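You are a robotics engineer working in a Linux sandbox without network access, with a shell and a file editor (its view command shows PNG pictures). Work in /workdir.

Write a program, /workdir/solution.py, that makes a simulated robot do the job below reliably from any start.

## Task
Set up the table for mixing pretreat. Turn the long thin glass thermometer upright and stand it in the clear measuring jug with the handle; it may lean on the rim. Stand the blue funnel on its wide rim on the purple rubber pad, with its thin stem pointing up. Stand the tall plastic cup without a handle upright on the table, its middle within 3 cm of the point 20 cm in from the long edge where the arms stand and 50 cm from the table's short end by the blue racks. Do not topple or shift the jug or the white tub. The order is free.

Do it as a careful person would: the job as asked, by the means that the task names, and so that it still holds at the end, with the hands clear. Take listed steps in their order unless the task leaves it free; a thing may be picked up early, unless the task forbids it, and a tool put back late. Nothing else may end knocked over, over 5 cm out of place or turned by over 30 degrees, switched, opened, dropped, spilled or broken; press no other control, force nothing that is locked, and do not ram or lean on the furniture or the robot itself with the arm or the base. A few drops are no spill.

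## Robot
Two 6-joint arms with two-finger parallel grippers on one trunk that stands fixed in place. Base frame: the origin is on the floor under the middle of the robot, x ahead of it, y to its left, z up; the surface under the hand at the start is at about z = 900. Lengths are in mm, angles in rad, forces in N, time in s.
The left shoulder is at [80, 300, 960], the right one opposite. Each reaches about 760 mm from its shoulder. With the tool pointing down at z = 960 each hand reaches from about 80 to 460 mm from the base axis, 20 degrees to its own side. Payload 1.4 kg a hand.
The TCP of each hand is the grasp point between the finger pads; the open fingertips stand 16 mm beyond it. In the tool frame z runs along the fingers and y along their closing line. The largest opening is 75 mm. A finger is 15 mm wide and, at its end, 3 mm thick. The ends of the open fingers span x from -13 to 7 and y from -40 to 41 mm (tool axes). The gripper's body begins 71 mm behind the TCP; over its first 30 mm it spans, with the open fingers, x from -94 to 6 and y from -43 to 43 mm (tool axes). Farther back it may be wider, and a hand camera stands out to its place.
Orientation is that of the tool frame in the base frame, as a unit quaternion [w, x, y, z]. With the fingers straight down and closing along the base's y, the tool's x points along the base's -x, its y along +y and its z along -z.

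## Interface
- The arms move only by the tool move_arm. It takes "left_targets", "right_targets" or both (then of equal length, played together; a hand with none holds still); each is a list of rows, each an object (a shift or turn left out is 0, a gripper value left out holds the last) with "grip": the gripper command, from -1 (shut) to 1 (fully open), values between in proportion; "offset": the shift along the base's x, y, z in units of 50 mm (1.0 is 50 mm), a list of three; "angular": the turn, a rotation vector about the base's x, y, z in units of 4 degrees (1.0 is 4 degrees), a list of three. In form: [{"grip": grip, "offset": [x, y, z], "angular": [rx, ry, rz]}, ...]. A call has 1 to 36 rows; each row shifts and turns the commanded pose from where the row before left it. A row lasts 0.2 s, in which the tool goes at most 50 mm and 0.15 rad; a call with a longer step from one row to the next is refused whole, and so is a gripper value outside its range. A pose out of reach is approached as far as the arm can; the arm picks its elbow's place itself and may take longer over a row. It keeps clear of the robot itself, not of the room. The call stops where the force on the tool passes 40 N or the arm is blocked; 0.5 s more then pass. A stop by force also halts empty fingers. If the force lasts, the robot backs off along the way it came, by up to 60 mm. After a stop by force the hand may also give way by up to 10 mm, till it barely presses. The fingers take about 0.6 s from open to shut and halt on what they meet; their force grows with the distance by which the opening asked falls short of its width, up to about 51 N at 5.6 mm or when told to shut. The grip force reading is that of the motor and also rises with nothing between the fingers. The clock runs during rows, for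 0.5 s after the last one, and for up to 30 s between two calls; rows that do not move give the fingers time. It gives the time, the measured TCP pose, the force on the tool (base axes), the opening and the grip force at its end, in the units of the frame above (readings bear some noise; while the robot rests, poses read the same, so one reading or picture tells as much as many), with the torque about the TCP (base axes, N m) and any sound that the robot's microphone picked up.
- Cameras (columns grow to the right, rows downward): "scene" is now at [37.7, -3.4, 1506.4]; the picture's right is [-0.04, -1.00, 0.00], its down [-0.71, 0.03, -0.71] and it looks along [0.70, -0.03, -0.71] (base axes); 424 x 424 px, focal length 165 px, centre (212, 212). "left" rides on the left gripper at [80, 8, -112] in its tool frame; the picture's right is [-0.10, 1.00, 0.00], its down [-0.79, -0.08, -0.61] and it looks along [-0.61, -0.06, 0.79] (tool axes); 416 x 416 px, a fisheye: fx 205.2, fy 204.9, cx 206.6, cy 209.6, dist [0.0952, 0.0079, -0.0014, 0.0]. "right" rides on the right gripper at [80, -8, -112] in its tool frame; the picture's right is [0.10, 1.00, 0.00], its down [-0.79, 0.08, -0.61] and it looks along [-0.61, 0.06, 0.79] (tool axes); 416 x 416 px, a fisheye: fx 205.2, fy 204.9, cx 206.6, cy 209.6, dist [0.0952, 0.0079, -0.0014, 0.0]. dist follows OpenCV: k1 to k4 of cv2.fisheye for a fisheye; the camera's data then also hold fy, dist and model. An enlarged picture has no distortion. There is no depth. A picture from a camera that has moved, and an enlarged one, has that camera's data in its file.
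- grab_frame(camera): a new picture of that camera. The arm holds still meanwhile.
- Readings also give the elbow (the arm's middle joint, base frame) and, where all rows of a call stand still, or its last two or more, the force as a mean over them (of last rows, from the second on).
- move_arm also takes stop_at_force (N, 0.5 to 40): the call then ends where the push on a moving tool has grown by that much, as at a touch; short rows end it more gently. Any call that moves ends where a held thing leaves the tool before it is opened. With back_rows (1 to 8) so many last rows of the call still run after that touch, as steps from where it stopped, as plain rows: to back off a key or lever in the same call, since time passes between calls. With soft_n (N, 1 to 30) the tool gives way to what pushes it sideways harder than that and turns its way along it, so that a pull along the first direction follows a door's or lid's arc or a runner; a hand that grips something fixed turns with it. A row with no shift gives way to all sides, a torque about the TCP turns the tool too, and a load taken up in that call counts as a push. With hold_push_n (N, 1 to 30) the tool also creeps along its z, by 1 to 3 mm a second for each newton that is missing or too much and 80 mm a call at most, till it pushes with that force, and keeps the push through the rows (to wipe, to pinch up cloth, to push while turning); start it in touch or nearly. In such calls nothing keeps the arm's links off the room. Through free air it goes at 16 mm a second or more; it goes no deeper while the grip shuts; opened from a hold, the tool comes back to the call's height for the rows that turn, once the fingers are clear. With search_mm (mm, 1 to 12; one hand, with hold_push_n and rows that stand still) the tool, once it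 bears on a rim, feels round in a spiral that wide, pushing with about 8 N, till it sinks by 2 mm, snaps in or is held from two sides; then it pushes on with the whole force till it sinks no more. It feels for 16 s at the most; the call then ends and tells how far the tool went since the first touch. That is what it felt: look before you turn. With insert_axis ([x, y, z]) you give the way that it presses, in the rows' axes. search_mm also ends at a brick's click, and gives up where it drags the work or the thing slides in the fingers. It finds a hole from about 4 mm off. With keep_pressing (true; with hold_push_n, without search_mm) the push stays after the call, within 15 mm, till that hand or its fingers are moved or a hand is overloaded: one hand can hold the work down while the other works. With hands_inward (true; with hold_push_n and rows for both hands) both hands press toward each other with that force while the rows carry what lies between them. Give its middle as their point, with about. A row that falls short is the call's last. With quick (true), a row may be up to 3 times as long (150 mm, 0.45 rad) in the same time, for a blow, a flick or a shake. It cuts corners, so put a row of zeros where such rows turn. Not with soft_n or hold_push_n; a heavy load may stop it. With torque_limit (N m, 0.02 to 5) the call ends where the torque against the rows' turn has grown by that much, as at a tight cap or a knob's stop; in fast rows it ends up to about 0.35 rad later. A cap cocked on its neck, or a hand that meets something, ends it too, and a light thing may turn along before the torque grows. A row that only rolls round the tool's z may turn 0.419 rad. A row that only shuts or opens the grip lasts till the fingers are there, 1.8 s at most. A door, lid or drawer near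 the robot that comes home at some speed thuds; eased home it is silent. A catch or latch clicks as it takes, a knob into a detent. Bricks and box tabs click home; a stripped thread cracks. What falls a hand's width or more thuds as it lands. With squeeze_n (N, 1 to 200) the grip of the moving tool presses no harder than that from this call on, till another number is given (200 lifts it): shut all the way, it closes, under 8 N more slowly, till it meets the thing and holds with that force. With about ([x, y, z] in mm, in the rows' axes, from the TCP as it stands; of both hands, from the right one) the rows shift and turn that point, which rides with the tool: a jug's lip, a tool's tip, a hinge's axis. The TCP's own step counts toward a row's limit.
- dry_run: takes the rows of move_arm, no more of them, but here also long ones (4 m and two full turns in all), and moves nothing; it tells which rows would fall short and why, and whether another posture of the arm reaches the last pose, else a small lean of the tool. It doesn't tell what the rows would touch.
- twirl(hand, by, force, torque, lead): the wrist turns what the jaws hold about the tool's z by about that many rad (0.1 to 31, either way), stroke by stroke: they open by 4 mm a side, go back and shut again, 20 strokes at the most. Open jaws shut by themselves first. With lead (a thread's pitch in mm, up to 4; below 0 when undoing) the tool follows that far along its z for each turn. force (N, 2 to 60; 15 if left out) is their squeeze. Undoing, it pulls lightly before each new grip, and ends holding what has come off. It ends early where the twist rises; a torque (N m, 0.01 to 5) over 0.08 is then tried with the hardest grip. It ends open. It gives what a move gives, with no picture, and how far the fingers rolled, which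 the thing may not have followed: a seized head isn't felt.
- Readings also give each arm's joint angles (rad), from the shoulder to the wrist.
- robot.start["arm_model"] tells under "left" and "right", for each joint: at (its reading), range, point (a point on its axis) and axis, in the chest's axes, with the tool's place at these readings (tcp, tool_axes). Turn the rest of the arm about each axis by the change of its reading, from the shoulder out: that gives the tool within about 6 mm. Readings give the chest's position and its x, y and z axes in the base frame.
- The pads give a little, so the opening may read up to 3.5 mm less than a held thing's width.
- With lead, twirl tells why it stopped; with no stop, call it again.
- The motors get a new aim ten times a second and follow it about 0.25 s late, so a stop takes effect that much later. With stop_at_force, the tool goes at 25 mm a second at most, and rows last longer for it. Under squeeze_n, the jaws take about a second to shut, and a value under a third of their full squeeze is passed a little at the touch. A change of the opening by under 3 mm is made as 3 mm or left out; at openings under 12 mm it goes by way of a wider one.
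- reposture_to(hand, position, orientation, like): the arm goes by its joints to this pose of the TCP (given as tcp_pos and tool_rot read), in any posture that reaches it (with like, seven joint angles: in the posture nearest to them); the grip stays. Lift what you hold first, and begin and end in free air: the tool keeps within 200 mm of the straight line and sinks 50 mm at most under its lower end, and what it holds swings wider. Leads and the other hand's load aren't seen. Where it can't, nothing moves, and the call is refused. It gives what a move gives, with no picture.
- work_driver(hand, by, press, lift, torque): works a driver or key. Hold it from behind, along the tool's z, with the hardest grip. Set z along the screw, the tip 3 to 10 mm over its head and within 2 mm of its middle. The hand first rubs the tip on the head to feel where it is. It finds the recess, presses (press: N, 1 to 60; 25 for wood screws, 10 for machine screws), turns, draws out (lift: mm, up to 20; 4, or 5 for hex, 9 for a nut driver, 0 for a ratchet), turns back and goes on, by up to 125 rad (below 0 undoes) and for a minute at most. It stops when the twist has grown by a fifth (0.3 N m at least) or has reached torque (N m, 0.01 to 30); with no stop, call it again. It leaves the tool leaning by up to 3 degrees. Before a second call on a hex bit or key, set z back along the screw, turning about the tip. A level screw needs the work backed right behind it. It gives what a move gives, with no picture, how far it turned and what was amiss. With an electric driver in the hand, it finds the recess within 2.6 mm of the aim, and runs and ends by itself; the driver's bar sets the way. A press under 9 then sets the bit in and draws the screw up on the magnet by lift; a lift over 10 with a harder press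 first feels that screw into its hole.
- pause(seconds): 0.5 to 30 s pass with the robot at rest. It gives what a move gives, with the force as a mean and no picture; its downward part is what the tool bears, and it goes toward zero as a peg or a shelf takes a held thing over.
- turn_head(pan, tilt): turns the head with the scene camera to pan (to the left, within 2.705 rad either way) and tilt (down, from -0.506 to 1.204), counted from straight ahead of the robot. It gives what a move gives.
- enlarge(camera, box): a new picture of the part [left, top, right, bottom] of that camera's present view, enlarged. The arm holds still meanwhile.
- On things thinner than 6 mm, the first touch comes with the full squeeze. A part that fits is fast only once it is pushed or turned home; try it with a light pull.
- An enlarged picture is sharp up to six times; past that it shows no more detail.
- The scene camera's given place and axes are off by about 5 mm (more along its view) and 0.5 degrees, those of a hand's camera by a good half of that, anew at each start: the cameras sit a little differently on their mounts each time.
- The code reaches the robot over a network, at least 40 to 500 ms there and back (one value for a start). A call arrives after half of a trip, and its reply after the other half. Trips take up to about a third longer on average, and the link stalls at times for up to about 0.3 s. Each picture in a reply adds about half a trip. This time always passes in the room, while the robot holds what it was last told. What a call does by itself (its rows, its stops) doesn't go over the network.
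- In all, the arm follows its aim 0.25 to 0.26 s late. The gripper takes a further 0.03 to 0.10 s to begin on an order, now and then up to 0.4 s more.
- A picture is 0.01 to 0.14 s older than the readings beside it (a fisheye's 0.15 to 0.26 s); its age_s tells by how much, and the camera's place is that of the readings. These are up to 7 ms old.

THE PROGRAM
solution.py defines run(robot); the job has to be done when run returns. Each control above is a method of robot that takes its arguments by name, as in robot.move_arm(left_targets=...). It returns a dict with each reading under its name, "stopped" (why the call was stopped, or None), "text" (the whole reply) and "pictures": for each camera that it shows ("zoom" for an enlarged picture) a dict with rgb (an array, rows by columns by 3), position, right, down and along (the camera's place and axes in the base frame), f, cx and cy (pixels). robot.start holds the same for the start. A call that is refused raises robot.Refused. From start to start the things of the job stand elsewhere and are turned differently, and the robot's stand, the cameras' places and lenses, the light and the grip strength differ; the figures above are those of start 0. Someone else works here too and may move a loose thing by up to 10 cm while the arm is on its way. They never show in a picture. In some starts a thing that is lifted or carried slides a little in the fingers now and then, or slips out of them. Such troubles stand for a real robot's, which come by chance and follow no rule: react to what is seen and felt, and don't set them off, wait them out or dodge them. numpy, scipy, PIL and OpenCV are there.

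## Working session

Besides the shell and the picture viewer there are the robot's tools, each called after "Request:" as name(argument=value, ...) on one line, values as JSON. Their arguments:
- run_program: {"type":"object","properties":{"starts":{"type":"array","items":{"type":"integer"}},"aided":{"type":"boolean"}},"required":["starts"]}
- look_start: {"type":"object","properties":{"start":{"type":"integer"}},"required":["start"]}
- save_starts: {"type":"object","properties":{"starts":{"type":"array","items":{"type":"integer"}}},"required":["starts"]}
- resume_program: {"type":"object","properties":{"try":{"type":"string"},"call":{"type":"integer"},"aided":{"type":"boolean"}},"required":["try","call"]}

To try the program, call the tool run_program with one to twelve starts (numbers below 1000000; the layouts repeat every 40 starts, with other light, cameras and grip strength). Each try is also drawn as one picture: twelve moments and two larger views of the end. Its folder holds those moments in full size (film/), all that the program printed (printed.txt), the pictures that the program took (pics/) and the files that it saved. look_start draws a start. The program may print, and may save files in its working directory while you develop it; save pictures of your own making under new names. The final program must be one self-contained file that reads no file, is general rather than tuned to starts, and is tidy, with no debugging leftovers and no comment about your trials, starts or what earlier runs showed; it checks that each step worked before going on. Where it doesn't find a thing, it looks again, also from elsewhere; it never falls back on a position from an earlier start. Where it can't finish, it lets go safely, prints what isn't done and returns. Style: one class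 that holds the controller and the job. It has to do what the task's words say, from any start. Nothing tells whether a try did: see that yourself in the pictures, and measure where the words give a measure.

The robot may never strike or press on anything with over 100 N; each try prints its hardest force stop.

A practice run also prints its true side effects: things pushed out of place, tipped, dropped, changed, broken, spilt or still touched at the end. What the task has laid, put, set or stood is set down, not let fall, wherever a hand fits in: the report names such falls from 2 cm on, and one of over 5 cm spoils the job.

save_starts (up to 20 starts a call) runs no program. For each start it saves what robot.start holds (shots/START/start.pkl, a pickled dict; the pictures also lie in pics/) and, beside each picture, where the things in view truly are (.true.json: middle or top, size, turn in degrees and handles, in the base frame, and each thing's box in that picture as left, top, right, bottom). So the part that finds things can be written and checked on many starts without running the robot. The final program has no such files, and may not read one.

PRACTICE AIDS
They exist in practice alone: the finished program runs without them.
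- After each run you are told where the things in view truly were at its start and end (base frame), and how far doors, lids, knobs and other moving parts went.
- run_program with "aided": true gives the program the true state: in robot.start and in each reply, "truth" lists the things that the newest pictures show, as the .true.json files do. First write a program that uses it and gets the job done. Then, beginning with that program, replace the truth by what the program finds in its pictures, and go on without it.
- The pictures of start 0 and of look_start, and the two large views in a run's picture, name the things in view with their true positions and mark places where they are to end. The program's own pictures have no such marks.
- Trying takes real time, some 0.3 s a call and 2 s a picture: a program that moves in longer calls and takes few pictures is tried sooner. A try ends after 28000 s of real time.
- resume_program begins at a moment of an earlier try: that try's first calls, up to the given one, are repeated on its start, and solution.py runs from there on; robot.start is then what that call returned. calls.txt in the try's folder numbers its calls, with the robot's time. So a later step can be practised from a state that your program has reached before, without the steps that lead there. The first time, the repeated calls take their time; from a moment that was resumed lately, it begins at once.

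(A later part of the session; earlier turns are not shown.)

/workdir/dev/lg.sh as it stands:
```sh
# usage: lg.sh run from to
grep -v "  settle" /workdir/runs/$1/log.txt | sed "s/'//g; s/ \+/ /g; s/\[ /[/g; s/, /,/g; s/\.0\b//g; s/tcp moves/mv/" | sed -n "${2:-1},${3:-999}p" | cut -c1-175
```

```bash
cd /workdir && sh dev/lg.sh 048_start4024 | head -150
```

```text
#15 30s gauge left [-0.3 5. -5.3 4.9 0.1 0.3] [96. 97. 91.]
#19 41s gauge right [-0. 2.1 -2.1 3.1 0.2 -0. ] [97. 81. 95.]
#34 47s SURVEY {pad: [618,321,912,-50,87,0],rod: [430,-141,905,23,97,0],funnel: [648,-65,900],cup: [797,319,900],jug: [655,-336,900],tub: [875,-23,900]} []
#34 47s SWEEP cup left -1 worth 21 D 737
#37 64s sight [-0.3 4.3 -4.7 5. 0.7 0.5] [1.5 -0.7] [59. 99. 36.] mv [-2.7 -1.8 1.3] 
#39 69s sight [-0.3 3.4 -3.6 3.9 0.9 0.1] [1. 4.5] [28. 38. 3.] mv [-3.1 -2.1 6.4] 
PRINT Drawing the cup nearer: the left hand does not see the cup where it was
#39 69s RECOVER None []
#44 76s SURVEY {pad: [618,321,912,-50,87,0],rod: [430,-141,905,23,97,0],funnel: [648,-65,900],cup: [811,387,900],jug: [655,-336,900],tub: [875,-23,900]} []
#44 76s SWEEP cup left -1 worth 12 D 756
#47 86s sight [-0.3 4.4 -4.6 4.8 0.8 0.3] [1.7 -0.9] [63. 69. 21.] mv [-2.5 -2.3 1.5] 
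#49 90s sight [-0.3 3.9 -4.1 4.1 0.7 0.3] [-5.5 -0.2] [47. 41. 3.] mv [-1. -0.5 4.4] 
#60 114s SURVEY {pad: [618,322,912,-50,87,0],rod: [430,-141,905,23,97,0],funnel: [648,-65,900],cup: [806,332,900],jug: [655,-336,900],tub: [875,-23,900]} []
#60 114s SWEEP cup left -1 worth 16 D 747
#63 123s sight [-0.2 4.5 -5.1 5.3 0.7 0.3] [1.3 0.2] [61. 98. 33.] mv [-1.9 -0.8 1.6] 
#65 128s sight [-0.2 4. -4.5 4.8 0.7 0.3] [-2.8 -0.5] [47. 81. 8.] mv [-1.3 -0.3 4.1] 
PRINT Drawing the cup nearer: the left arm stopped: stopped in row 4 (left hand): the force on the tool passed its limit at 40 N (the readings are from after the stop); the co
#68 135s RECOVER stopped in row 4 (left hand): the force on the tool passed its limit at 40 N (the readings are from after the stop); the commanded pose is now the measured on
#73 143s SURVEY {pad: [618,322,912,-50,87,0],rod: [430,-141,905,23,97,0],funnel: [648,-65,900],cup: [806,332,900],jug: [655,-336,900],tub: [875,-23,900]} []
#73 143s SWEEP cup left -1 worth 16 D 747
#76 152s sight [-0.2 4.5 -5.1 5.2 0.7 0.3] [1.4 0.4] [63. 98. 39.] mv [-1.9 -0.7 1.3] 
#78 157s sight [-0.2 4. -4.5 4.6 0.6 0.2] [-2.5 -0.5] [46. 79. 10.] mv [-1.3 -0.3 4.2] 
PRINT Drawing the cup nearer: the left arm stopped: stopped in row 2 (left hand): the force on the tool passed its limit at 40 N (the readings are from after the stop); the co
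#81 164s RECOVER stopped in row 2 (left hand): the force on the tool passed its limit at 40 N (the readings are from after the stop); the commanded pose is now the measured on
#86 172s SURVEY {pad: [618,322,912,-50,87,0],rod: [430,-141,905,23,97,0],funnel: [648,-65,900],cup: [806,332,900],jug: [655,-336,900],tub: [875,-23,900]} []
#86 172s SWEEP cup left -1 worth 16 D 747
#89 181s sight [-0.2 4.5 -5. 5.2 0.7 0.4] [1.4 0.2] [62. 99. 35.] mv [-2.1 -1.2 1.4] 
#91 186s sight [-0.2 4. -4.5 4.7 0.6 0.1] [-1.9 -0.5] [48. 79. 10.] mv [-1.1 0.1 3.8] 
#102 210s SURVEY {pad: [618,322,912,-50,87,0],rod: [430,-141,905,23,97,0],funnel: [648,-65,900],cup: [796,278,900],jug: [655,-336,900],tub: [875,-23,900]} []
#102 210s SWEEP cup left 1 worth 21 D 736
#105 221s sight [-0.3 3.7 -4.3 4.5 0.5 1.7] [-1.1 -1.7] [61. 16. 52.] mv [-3.5 0.4 7.9] 
#108 226s sight [-0.3 3.3 -4. 4. 0.7 2.1] [-4. 1.8] [58. 0. 24.] mv [-0.7 -0.3 3.7] 
#119 252s SURVEY {pad: [618,322,912,-50,87,0],rod: [430,-141,905,23,97,0],funnel: [648,-65,900],cup: [780,344,900],jug: [655,-336,900],tub: [875,-23,900]} []
#119 252s SWEEP cup left 1 worth 19 D 721
#122 262s sight [-0.3 4.1 -4.9 4.6 0.4 1.9] [-0.8 -1.3] [75. 86. 68.] mv [-1.9 -0.1 8.3] 
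#124 268s sight [-0.3 3.5 -4.2 3.9 0.5 1.7] [-0.6 1.2] [45. 51. 28.] mv [-1.5 0. 3.7] 
#133 287s SURVEY {pad: [618,321,912,-50,87,0],rod: [430,-141,905,23,97,0],funnel: [648,-65,900],cup: [759,375,900],jug: [655,-336,900],tub: [875,-23,900]} []
#133 287s SWEEP cup left -1 worth 15 D 703
#136 296s sight [-0.7 4.1 -4.4 4.8 -0.1 -0.1] [-0.2 -0.4] [68. 96. 49.] mv [-1.7 -4.8 2.6] 
#138 302s sight [-0.7 3.6 -3.9 4.4 -0.3 -0.5] [-0.7 -0.6] [55. 74. 36.] mv [-0.8 0.4 3.3] 
#149 323s SURVEY {pad: [618,322,912,-50,87,0],rod: [430,-141,905,23,97,0],funnel: [648,-65,900],cup: [737,335,900],jug: [655,-336,900],tub: [875,-23,900]} []
#149 323s MAKE funnel left cost 0.5 tilt 22 [-1.9 0. 106.7] to [618.3 321.8 912. ]
#152 339s sight [0. 4.6 -5.7 5.8 -0.3 1.5] [-4.3 -7.5] [92. 0. 76.] mv [1.2 5.8 3.2] 
#155 343s sight [0. 4.4 -5.5 5.6 -0.3 1.4] [-2.3 -0.6] [88. 0. 65.] mv [-0.2 0.5 1.8] 
#158 351s shut w 15.8 19.2
#161 356s held [-2 -5 -23 -1 0 92] True foot [623.6 -66.2 923. ] tilt 1 w 14.2 
#163 361s held [0 1 0 0 0 85] True foot [597.1 315.1 927.2] tilt 0 w 14.2 
#167 369s touch True [618.4 325.3 1041.7] err [1.5 -0.2 2.5] calls 2
#175 379s SURVEY {pad: [619,321,912,-50,87,0],rod: [430,-141,905,23,97,0],funnel: [615,314,912],cup: [737,335,900],jug: [655,-336,900],tub: [875,-23,900]} [funnel]
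#175 379s MAKE cup left cost 3.5 tilt 22 [0.2 47.3 139.9] to [601.7 -8.8 900. ]
#178 392s sight [-0.4 3.7 -5. 5.5 0.1 0.8] [-3.4 -2.2] [65. 99. 64.] mv [-5. -1.1 8.9] 
#180 396s sight [-0.3 3.7 -5. 5.5 0.1 0.7] [-1. 0.5] [68. 92. 50.] mv [0. 0.4 0.1] 
#186 406s shut w 3.3 26
#189 409s held [0 -4 -3 0 0 60] [-5 -3 8 -17 -3 37] True foot [720.4 329.7 925.5] tilt 0 w 3.3 
#191 416s held [0 0 0 0 0 50] [2 -1 0 0 0 46] True foot [589.1 -2.2 924. ] tilt 1 w 3.3 
#194 422s touch True [622.3 36.6 1042.8] err [3. -0.8 4.9] calls 2
#203 435s SURVEY {pad: [619,321,912,-50,87,0],rod: [430,-141,905,23,97,0],funnel: [615,314,912],cup: [614,-5,900],jug: [655,-336,900],tub: [875,-23,900]} [cup,funnel]
#203 435s MAKE rod right cost 2.3 tilt 73 [146.6 1.8 12.5] to [461.9 -428.9 905. 0. 1. 0. ]
#206 448s sight [-0.1 2.4 -2.5 3.2 1.4 -0.1] [-3.5 1.7] [yellow] [55.] mv [2.7 -2.8 -0.8] 
#209 451s sight [-0. 2.7 -2.7 3.5 1.4 -0.4] [-2. 1.6] [yellow] [54.] mv [0.2 -0.3 -0.6] 
#215 462s touch True [457.2 5.3 917.5] err [0.7 -1. -2. ] calls 3
#216 462s sight [-0.1 2.2 -2.2 2.9 1.4 -0.5] [-0.3 0.1] [] [52.] mv [0. 0.1 -0.4] 
#217 467s shut w 9.9 24.6
#223 481s touch True [460.1 -282.8 917.5] err [0.6 0.8 -2.6] calls 3
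#231 494s SURVEY {pad: [619,321,912,-50,87,0],rod: [465,-425,905,1,100,0],funnel: [615,314,912],cup: [614,-5,900],jug: [655,-336,900],tub: [875,-23,900]} [cup,funnel]
#231 494s MAKE rod right cost 0.6 tilt 90 [205. 0. 11.5] to [655.3 -336. 900. 0. 0. 1. ]
#234 505s sight [0. 2.1 -2. 2.5 1. 0.6] [-3.2 1.5] [yellow] [52.] mv [2.2 -1.6 0.5] 
#236 508s sight [0. 2.1 -2.1 2.6 1.1 0.7] [-0.3 1.7] [yellow] [47.] mv [-0.1 -0.1 -0.1] 
#240 516s touch True [463.2 -217.1 916.5] err [1.1 -0.9 -3.4] calls 3
#241 516s sight [0.1 0.9 -1. 1.5 1.4 1.3] [-1.4 0. ] [] [48.] mv [-0.2 -0.1 0. ] 
#242 520s shut w 9.9 22.5
#246 534s jug at [654.7 -336.6] [-0.6 -0.6] 
#247 534s rod [-10.6 7.3 -1.5] [0.6 2.2] 2 end-jug [-0.2 2.4 178.2] way [-5.2 9.9] mid [646.7 -319.3 1227.2] 
#252 547s touch True [617.1 -319.9 1120.4] err [-0.2 0.2 -8.6] calls 4
#254 548s rod [0. -2.8 1.7] [0.2 0. ] 2 end-jug [-7.7 7.7 4. ] way [-8.9 7.2] mid [633.6 -318.1 1053. ] 
#270 570s SURVEY {pad: [619,321,912,-50,87,0],funnel: [615,314,912],cup: [614,-5,900],jug: [655,-336,900],tub: [875,-23,900],rod: [655,-336,900,-57,26,78]} [cup,funnel,rod]
PRINT The table is set.
```

```bash
cd /workdir && wc -l src/*.py && cat src/h_job.py
```

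```text
   103 src/a_head.py
   172 src/b_optics.py
   241 src/c_find.py
   229 src/d_kin.py
   322 src/e_plan.py
   139 src/f_move.py
   291 src/g_look.py
   343 src/h_job.py
  1840 total
    # ------------------------------------------------------------------ the job

    def within_reach(self, transfer, end):
        """Whether the arm, with the play that it has, gets to the transfer's poses at that end ('from' or 'to')."""
        name, hand = transfer['name'], transfer['hand']
        in_jug = end == 'to' and self.stands(name, transfer['place'])
        poses = self.key_poses(name, hand, transfer[end], transfer['grip'], in_jug)
        return all(self.reachable(hand, pose) for pose in poses)

    def revise(self, transfer):
        """Chooses the hand's grip anew, now that the play of its joints is known."""
        name, hand, place = transfer['name'], transfer['hand'], transfer['place']
        source, target = self.site(name, self.scene[name], self.scene), self.site(name, place, self.scene)
        options = [option for option in self.transfers(name, source, target, place) if option['hand'] == hand]
        if not options:
            raise self.Trouble(f'the {hand} hand has no room for a grip')
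        transfer.update(options[0])

    def locate(self, name, hand, doubt):
        """Finds a thing with the hand's camera, and by it where the hand truly is; the origin of the thing's frame."""
        sight = self.sight_rod(hand, doubt) if name == 'rod' else self.sight_upright(hand, name, doubt)
        if sight is None:
            raise self.Trouble(f'the {hand} hand does not see the {name} where it was')
        self.play[hand], self.scene[name] = sight
        return self.scene[name][0] if name == 'rod' else self.scene[name]

    def come_near(self, name, hand, pose, opening):
        """Takes the empty hand to short of a pose, where it sees the thing and clears it even if that was moved."""
        offsets = [(35, 35), (30, 50), (25, 70), (60, 50), (90, 50), (120, 50), (120, 80), (10, 20), (0, 0)]
        if name == 'rod':
            offsets[:0] = (25, -5), (15, 0)
        lookouts = self.joints_for(hand, np.array([self.drawn_back(hand, pose, up, back) for up, back in offsets]))
        self.open_to(hand, opening)
        for margin in (MAY_MOVE, 0):
            widened = self.cylinders_of(name, self.scene[name]) + [0, 0, margin, 0]
            cylinders = np.vstack([self.obstacles(self.scene), widened])
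            for q in lookouts[self.clearance(hand, lookouts, cylinders, opening) > 0]:
                path = self.free_path(hand, self.true_joints(hand), q, cylinders, opening)
                if path is not None:
                    return self.follow(hand, path, 0.9)
        raise self.Trouble(f'no clear way for the {hand} arm')

    def line_up(self, transfer):
        """Brings the open hand before the thing, guided by its camera; the pose in which to shut it."""
        name, hand, looks = transfer['name'], transfer['hand'], 0
        for attempt in range(7):
            if looks == 0:
                waiting = self.approach(name, hand, transfer['from'] @ transfer['grip'])
                self.come_near(name, hand, waiting, OPENING[name])
            transfer['from'][:3, 3] = self.locate(name, hand, 0.2 if looks else 0.35 if attempt else 0.7)
            looks += 1
            pose = transfer['from'] @ transfer['grip']
            waiting = self.approach(name, hand, pose)
            if not (self.within_reach(transfer, 'from') and self.within_reach(transfer, 'to')):
                self.revise(transfer)
                looks = 0
            elif looks > 1 and np.linalg.norm((self.true_pose(hand) - waiting)[:3, 3]) < 6:
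                return pose
            else:
                self.settle(hand, waiting, 3.0, 2)
        raise self.Trouble(f'the {hand} hand cannot line up with the {name}')

    def touch_down(self, hand, pose):
        """Lowers the tool over a pose till the fingertips or their load bear lightly on something; whether they do."""
        for depth in range(0, 43, 6):
            before = self.true_pose(hand)[2, 3]
            self.slide(hand, self.shift(-depth * UP) @ pose, 0.1)
            height = self.true_pose(hand)[2, 3]
            if height > pose[2, 3] - depth + 5 and before - height < 1.5:
                return True
        return False

    def straddle_rod(self, transfer, pose):
        """Sets the fingertips on the table on both sides of the thermometer, and notes where along it they are."""
        hand = transfer['hand']
        self.settle(hand, self.shift(14 * UP) @ pose, 2.5, 2)
        if not self.touch_down(hand, pose):
            raise self.Trouble("the fingers don't find the table")
        height = self.true_pose(hand)[2, 3]
        slopes = (self.tool_pose(hand, self.true_joints(hand) + 0.001 * PLAY_MODES)[:, 2, 3] - height) / 0.001
        self.play[hand] = self.strayed(hand, slopes * (pose[2, 3] - height) / (slopes @ slopes))
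        transfer['from'][:3, 3] = self.locate('rod', hand, 0.3)
        along, across, _ = (np.linalg.inv(transfer['from']) @ self.true_pose(hand) - transfer['grip'])[:3, 3]
        if abs(across) > OPENING['rod'] / 2 - ROD_RADIUS:
            raise self.Trouble('the thermometer is not between the fingers')
        transfer['seen grip'] = self.shift([along, 0, 0]) @ transfer['grip']

    def pick(self, transfer):
        """Takes the thing and lifts it a little."""
        name, hand = transfer['name'], transfer['hand']
        pose = self.line_up(transfer)
        transfer['near'] = True
        if name == 'rod':
            self.straddle_rod(transfer, pose)
        else:
            self.settle(hand, pose, 1.5)
            transfer['seen grip'] = np.linalg.inv(transfer['from']) @ self.true_pose(hand)
        self.shut(hand, SQUEEZE[name])
        transfer['held'] = True
        self.settle(hand, self.lifted(name, hand, transfer['from'] @ transfer['grip']), 5.0, 2)
        self.check_hold(transfer)

    def check_hold(self, transfer):
        """Makes sure that the thing is in the hand, and notes how it sits there."""
        name, hand = transfer['name'], transfer['hand']
        seen = None if name == 'rod' else self.sight_held(hand, name, transfer['seen grip'])
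        if self.width(hand) < 3 and (seen is None or name != 'cup'):
            transfer['held'] = False
            raise self.Trouble(f'the {name} is not in the hand')
        if seen is not None:
            transfer['seen grip'] = seen

    def carry(self, transfer):
        """Takes the lifted thing to above its new place."""
        name, hand, place = transfer['name'], transfer['hand'], transfer['place']
        if not self.within_reach(transfer, 'to'):
            in_jug = self.stands(name, place)
            frames = self.frames_in_jug(place[0]) if in_jug else self.frames_at(name, place)
            cylinders = self.obstacles(self.scene, name)
            (cost,), (transfer['to'],) = self.rate(name, hand, frames, transfer['grip'][None], cylinders, in_jug)
            if not np.isfinite(cost):
                raise self.Trouble(f'the {hand} hand has no room to set it down')
        path = self.carry_path(transfer, self.scene)
        self.follow(hand, path, 0.6)
        transfer['way back'] = path[::-1]
        self.check_hold(transfer)

    def resting_pose(self, transfer, frame):
        """The tool pose that rests the held thing on its place, as upright as the arm can hold it there."""
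        name, hand, grip = transfer['name'], transfer['hand'], transfer['seen grip']
        radius = PROFILE[name][0][0] if name in PROFILE else 0.0
        for share in (1.0, 0.7, 0.4, 0.0):
            pose = self.between(frame @ transfer['grip'], frame @ grip, share)
            thing = pose @ np.linalg.inv(grip)
            pose = self.shift(frame[:3, 3] + radius * np.hypot(*thing[:2, 2]) * UP - thing[:3, 3]) @ pose
            q = self.joints_for(hand, self.shift(np.outer([-2, 14], UP)) @ pose)
            if self.clearance(hand, q, self.obstacles(self.scene, name), OPENING[name]).min() > 0:
                break
        return pose

    def set_down(self, transfer, frame):
        """Lowers the thing onto the table or the pad, and lets go."""
        hand, pose = transfer['hand'], self.resting_pose(transfer, frame)
        self.settle(hand, self.shift(14 * UP) @ pose, 3.0, 1)
        self.touch_down(hand, pose)
        self.let_go(transfer)

    def release(self, transfer, opening):
        """Eases off, so that the arm doesn't spring down on the thing, and opens the hand."""
        hand = transfer['hand']
        self.command(hand, [self.read_pose(hand)], 0.25)
        transfer['held'] = False
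        self.open_to(hand, opening)

    def let_go(self, transfer):
        """Opens the hand and draws it off the thing."""
        name, hand = transfer['name'], transfer['hand']
        self.release(transfer, OPENING[name])
        self.settle(hand, self.approach(name, hand, self.true_pose(hand)), 6.0, 2)
        transfer['near'] = False

    def stand_in_jug(self, transfer):
        """Lowers the thermometer into the jug under the scene camera's eye, and lets it lean on the rim."""
        hand, frame = transfer['hand'], transfer['to'].copy()
        outward = ROD_OFF_MIDDLE * self.unit(frame[:3, 0] * [1, 1, 0])

        def pose_for(height, share):
            frame[:3, 3] = self.scene['jug'] + (JUG_FLOOR + height) * UP + share * outward
            pose = frame @ transfer['seen grip']
            if not self.reachable(hand, pose):
                pose = self.true_pose(hand)
                pose = self.shift(frame[:3, 3] - (pose @ np.linalg.inv(transfer['seen grip']))[:3, 3]) @ pose
            return pose

        self.sight_again('jug', hand)
        for look in range(5):
            transfer['seen grip'], marks = self.sight_held_rod(hand, transfer['seen grip'], False)
            pose = pose_for(OVER_JUG, 0.0)
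            error = (self.true_pose(hand) @ np.linalg.inv(transfer['seen grip']) - frame)[:3]
            if marks and np.hypot(*error[:2, 3]) < 7 + 3 * look and np.linalg.norm(error[:, 0]) < 0.05 + 0.02 * look:
                break
            self.settle(hand, pose, 3.0, 2)
        else:
            raise self.Trouble('the thermometer does not come over the middle of the jug')
        transfer['way back'] = np.vstack([self.true_joints(hand), transfer['way back']])
        self.settle(hand, pose_for(22, 0.4), 3.0, 1)
        if not self.touch_down(hand, pose_for(4, 0.4)) or self.width(hand) < 3:
            raise self.Trouble("the thermometer does not come down on the jug's floor")
        self.command(hand, [self.read_pose(hand)], 0.25)
        height = (self.true_pose(hand) @ np.linalg.inv(transfer['seen grip']))[2, 3] - TABLE_Z - JUG_FLOOR
        felt_grip = self.shift([height, 0, 0]) @ transfer['seen grip']
        transfer['seen grip'], marks = self.sight_held_rod(hand, felt_grip, True)
        share = 1.0 if marks == 2 else 0.7
        self.slide(hand, self.shift(14 * UP) @ self.true_pose(hand))
        self.settle(hand, pose_for(10, share), 2.0, 2)
        self.settle(hand, pose_for(0, share), 2.0, 2)
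        self.release(transfer, 14)
        transfer['near'] = False
        for opening in (24, MAX_OPENING):
            self.open_to(hand, opening)
        ways = [self.true_pose(hand) @ self.shift([0, 0, -back]) for back in (100, 85, 65, 45)]
        self.slide(hand, next((way for way in ways if self.reachable(hand, way)), ways[0]), 0.4)

    def swing_rod(self, transfer, frame):
        """Takes the held thermometer to a frame, if there is a clear way; whether it did."""
        hand, grip = transfer['hand'], transfer['seen grip']
        path = self.low_path(hand, self.true_joints(hand), self.joints_for(hand, frame @ grip),
                             self.obstacles(self.scene, 'rod'), self.load('rod', grip))
        if path is not None:
            self.follow(hand, path, 0.6)
            transfer['way back'] = np.vstack([path[::-1], *transfer.get('way back', ())])
        return path is not None

    def rake(self, transfer):
        """Draws a thing that the fingers don't reach nearer with the held thermometer."""
        name, hand = transfer['raked'], transfer['hand']
        _, (rake,) = self.rate_rakes(name, hand, transfer['seen grip'][None])
        if rake is None or not self.swing_rod(transfer, rake[0][0]):
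            raise self.Trouble(f'it does not get behind the {name}')
        track, _, place = rake
        if self.sight_again(name, hand) > 12:
            raise self.Trouble(f'the {name} has moved')
        transfer['seen grip'], marks = self.sight_held_rod(hand, transfer['seen grip'], False)
        if not marks:
            raise self.Trouble('it does not show in the hand')
        for frame, pace in zip(track, (0.25, 0.25, 0.12, 0.15, 0.25)):
            self.slide(hand, frame @ transfer['seen grip'], pace)
        self.scene[name] = place

    def lay_aside(self, transfer):
        """Lays the held thermometer back where it was or, if there is no room now, on another free place."""
        hand, cylinders = transfer['hand'], self.obstacles(self.scene, 'rod')
        for place in itertools.chain([self.scene['rod']], self.stopovers('rod', self.scene)):
            (cost,), (frame,) = self.rate('rod', hand, self.frames_at('rod', place), transfer['grip'][None], cylinders)
            fits = np.isfinite(cost) and self.room_for('rod', place, self.scene) > 0
            if fits and self.swing_rod(transfer, self.lifted('rod', hand, frame)):
                transfer['place'] = place
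                return self.set_down(transfer, frame)
        raise self.Trouble('there is no free place for it')

    def put_back(self, transfer):
        """Returns a thing that is still in the hand to where it was taken."""
        hand = transfer['hand']
        if 'way back' in transfer:
            self.follow(hand, self.through([self.true_joints(hand), *transfer['way back']], 0.04), 0.6)
        self.set_down(transfer, transfer['from'])

    def recover(self, transfer):
        """After trouble: sets down what is still held, frees the fingers and takes the hand home."""
        name, hand = transfer['name'], transfer['hand']
        if transfer.get('held') and (name == 'cup' or self.width(hand) > 3):
            self.back_out(self.put_back, transfer)
        if transfer.get('near'):
            self.back_out(self.let_go, transfer)
        self.back_out(self.go_home, hand)

    def back_out(self, step, subject):
        try:
            step(subject)
        except self.mishaps as trouble:
            print(f'While backing out: {trouble}')

    def make(self, transfer):
        """Takes one thing to its new place; after trouble, that grip is trusted less."""
        name, hand = transfer['name'], transfer['hand']
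        try:
            self.pick(transfer)
            if 'raked' in transfer:
                self.rake(transfer)
                self.lay_aside(transfer)
            elif self.stands(name, transfer['place']):
                self.carry(transfer)
                self.stand_in_jug(transfer)
            else:
                self.carry(transfer)
                self.set_down(transfer, transfer['to'])
            self.scene[name] = transfer['place']
            self.laid[name].append(transfer['place'])
            self.go_home(hand)
        except self.mishaps as trouble:
            print(f'Moving the {name}: {trouble}')
            self.mistrust[name, hand][transfer['number']] += 1.5
            self.recover(transfer)

    def draw_nearer(self, sweep):
        """Sweeps a far thing a little nearer, guided by the hand's camera."""
        name, hand, side = sweep['name'], sweep['hand'], sweep['side']
        try:
            self.come_near(name, hand, sweep['poses'][0], 0)
            for look in range(2):
                self.locate(name, hand, 0.2 if look else 0.7)
                sweep = self.best_sweep(name, hand, (side,))
                if sweep is None:
                    self.sweep_limit[name] = self.remoteness(self.scene[name])[0] - 8
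                    raise self.Trouble(f'the {hand} hand does not get beside it')
                self.settle(hand, sweep['poses'][look], 3.0, 2)
            for pose, pace in zip(sweep['poses'][2:], (0.1, 0.12, 0.3)):
                self.slide(hand, pose, pace)
            self.go_home(hand)
        except self.mishaps as trouble:
            print(f'Drawing the {name} nearer: {trouble}')
            self.recover({'name': name, 'hand': hand})

    def choose(self, names):
        """The next transfer for these things; the thermometer stays out of the jug while it may be needed as a rake."""
        far = tuple(name for name in names if name in FAR and self.remoteness(self.scene[name])[0] > FAR[name] + 10)
        if far and 'rod' in names:
            others = tuple(name for name in names if name not in (*far, 'rod'))
            if transfer := self.next_rake(far) or self.next_transfer(others):
                return transfer
        return self.next_transfer(names)

    def work(self):
        """Makes one step after the other, with a new look at the table after each."""
        transfers, sweeps = dict.fromkeys(TASKS, MAX_TRANSFERS), dict.fromkeys(FAR, MAX_SWEEPS)
        gauged = {hand: self.gauge(hand) for hand in SIDE}
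        while True:
            self.play = dict(gauged)
            self.survey()
            names = tuple(name for name in TASKS if transfers[name] > 0 and name in self.scene
                          and not self.is_done(name))
            if sweep := self.next_sweep([name for name in names if sweeps.get(name)]):
                sweeps[sweep['name']] -= 1
                self.draw_nearer(sweep)
            elif transfer := self.choose(names):
                transfers[transfer['name']] -= 1
                self.make(transfer)
            else:
                return

    def run(self):
        try:
            self.wake()
            self.face_table()
            self.work()
        except self.mishaps as trouble:
            print(f'Giving up: {trouble}')
        undone = [text for name, text in TASKS.items() if not self.is_done(name)]
        print('Not done: ' + '; '.join(undone) if undone else 'The table is set.')


def run(robot):
    PretreatTable(robot).run()
```

```bash
cd /workdir && ls runs/048_start4024 | head; sed -n 60,86p runs/048_start4024/calls.txt | cut -c1-400; grep -n "stopped in row" -B3 -A3 runs/048_start4024/printed.txt | cut -c1-700 | head -50
```

```text
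calls.txt
film
film.png
joints.pkl
log.txt
pics
printed.txt
solution.py
states.pkl
views.pkl
60 115.1 s enlarge
61 118.2 s move_arm
62 123.3 s move_arm
63 123.7 s grab_frame
64 127.8 s move_arm
65 128.2 s grab_frame
66 132.2 s move_arm
67 133.3 s move_arm
68 135.1 s move_arm
69 141.7 s move_arm
70 142.7 s reposture_to
71 143.2 s enlarge
72 143.7 s enlarge
73 144.3 s enlarge
74 147.3 s move_arm
75 152.4 s move_arm
76 152.8 s grab_frame
77 157.0 s move_arm
78 157.5 s grab_frame
79 161.3 s move_arm
80 162.8 s move_arm
81 164.2 s move_arm
82 170.8 s move_arm
83 171.8 s reposture_to
84 172.2 s enlarge
85 172.8 s enlarge
86 173.4 s enlarge
1-Drawing the cup nearer: the left hand does not see the cup where it was
2:Drawing the cup nearer: the left arm stopped: stopped in row 4 (left hand): the force on the tool passed its limit at 40 N (the readings are from after the stop); the commanded pose is now the measured one
3:Drawing the cup nearer: the left arm stopped: stopped in row 2 (left hand): the force on the tool passed its limit at 40 N (the readings are from after the stop); the commanded pose is now the measured one
4-The table is set.
```

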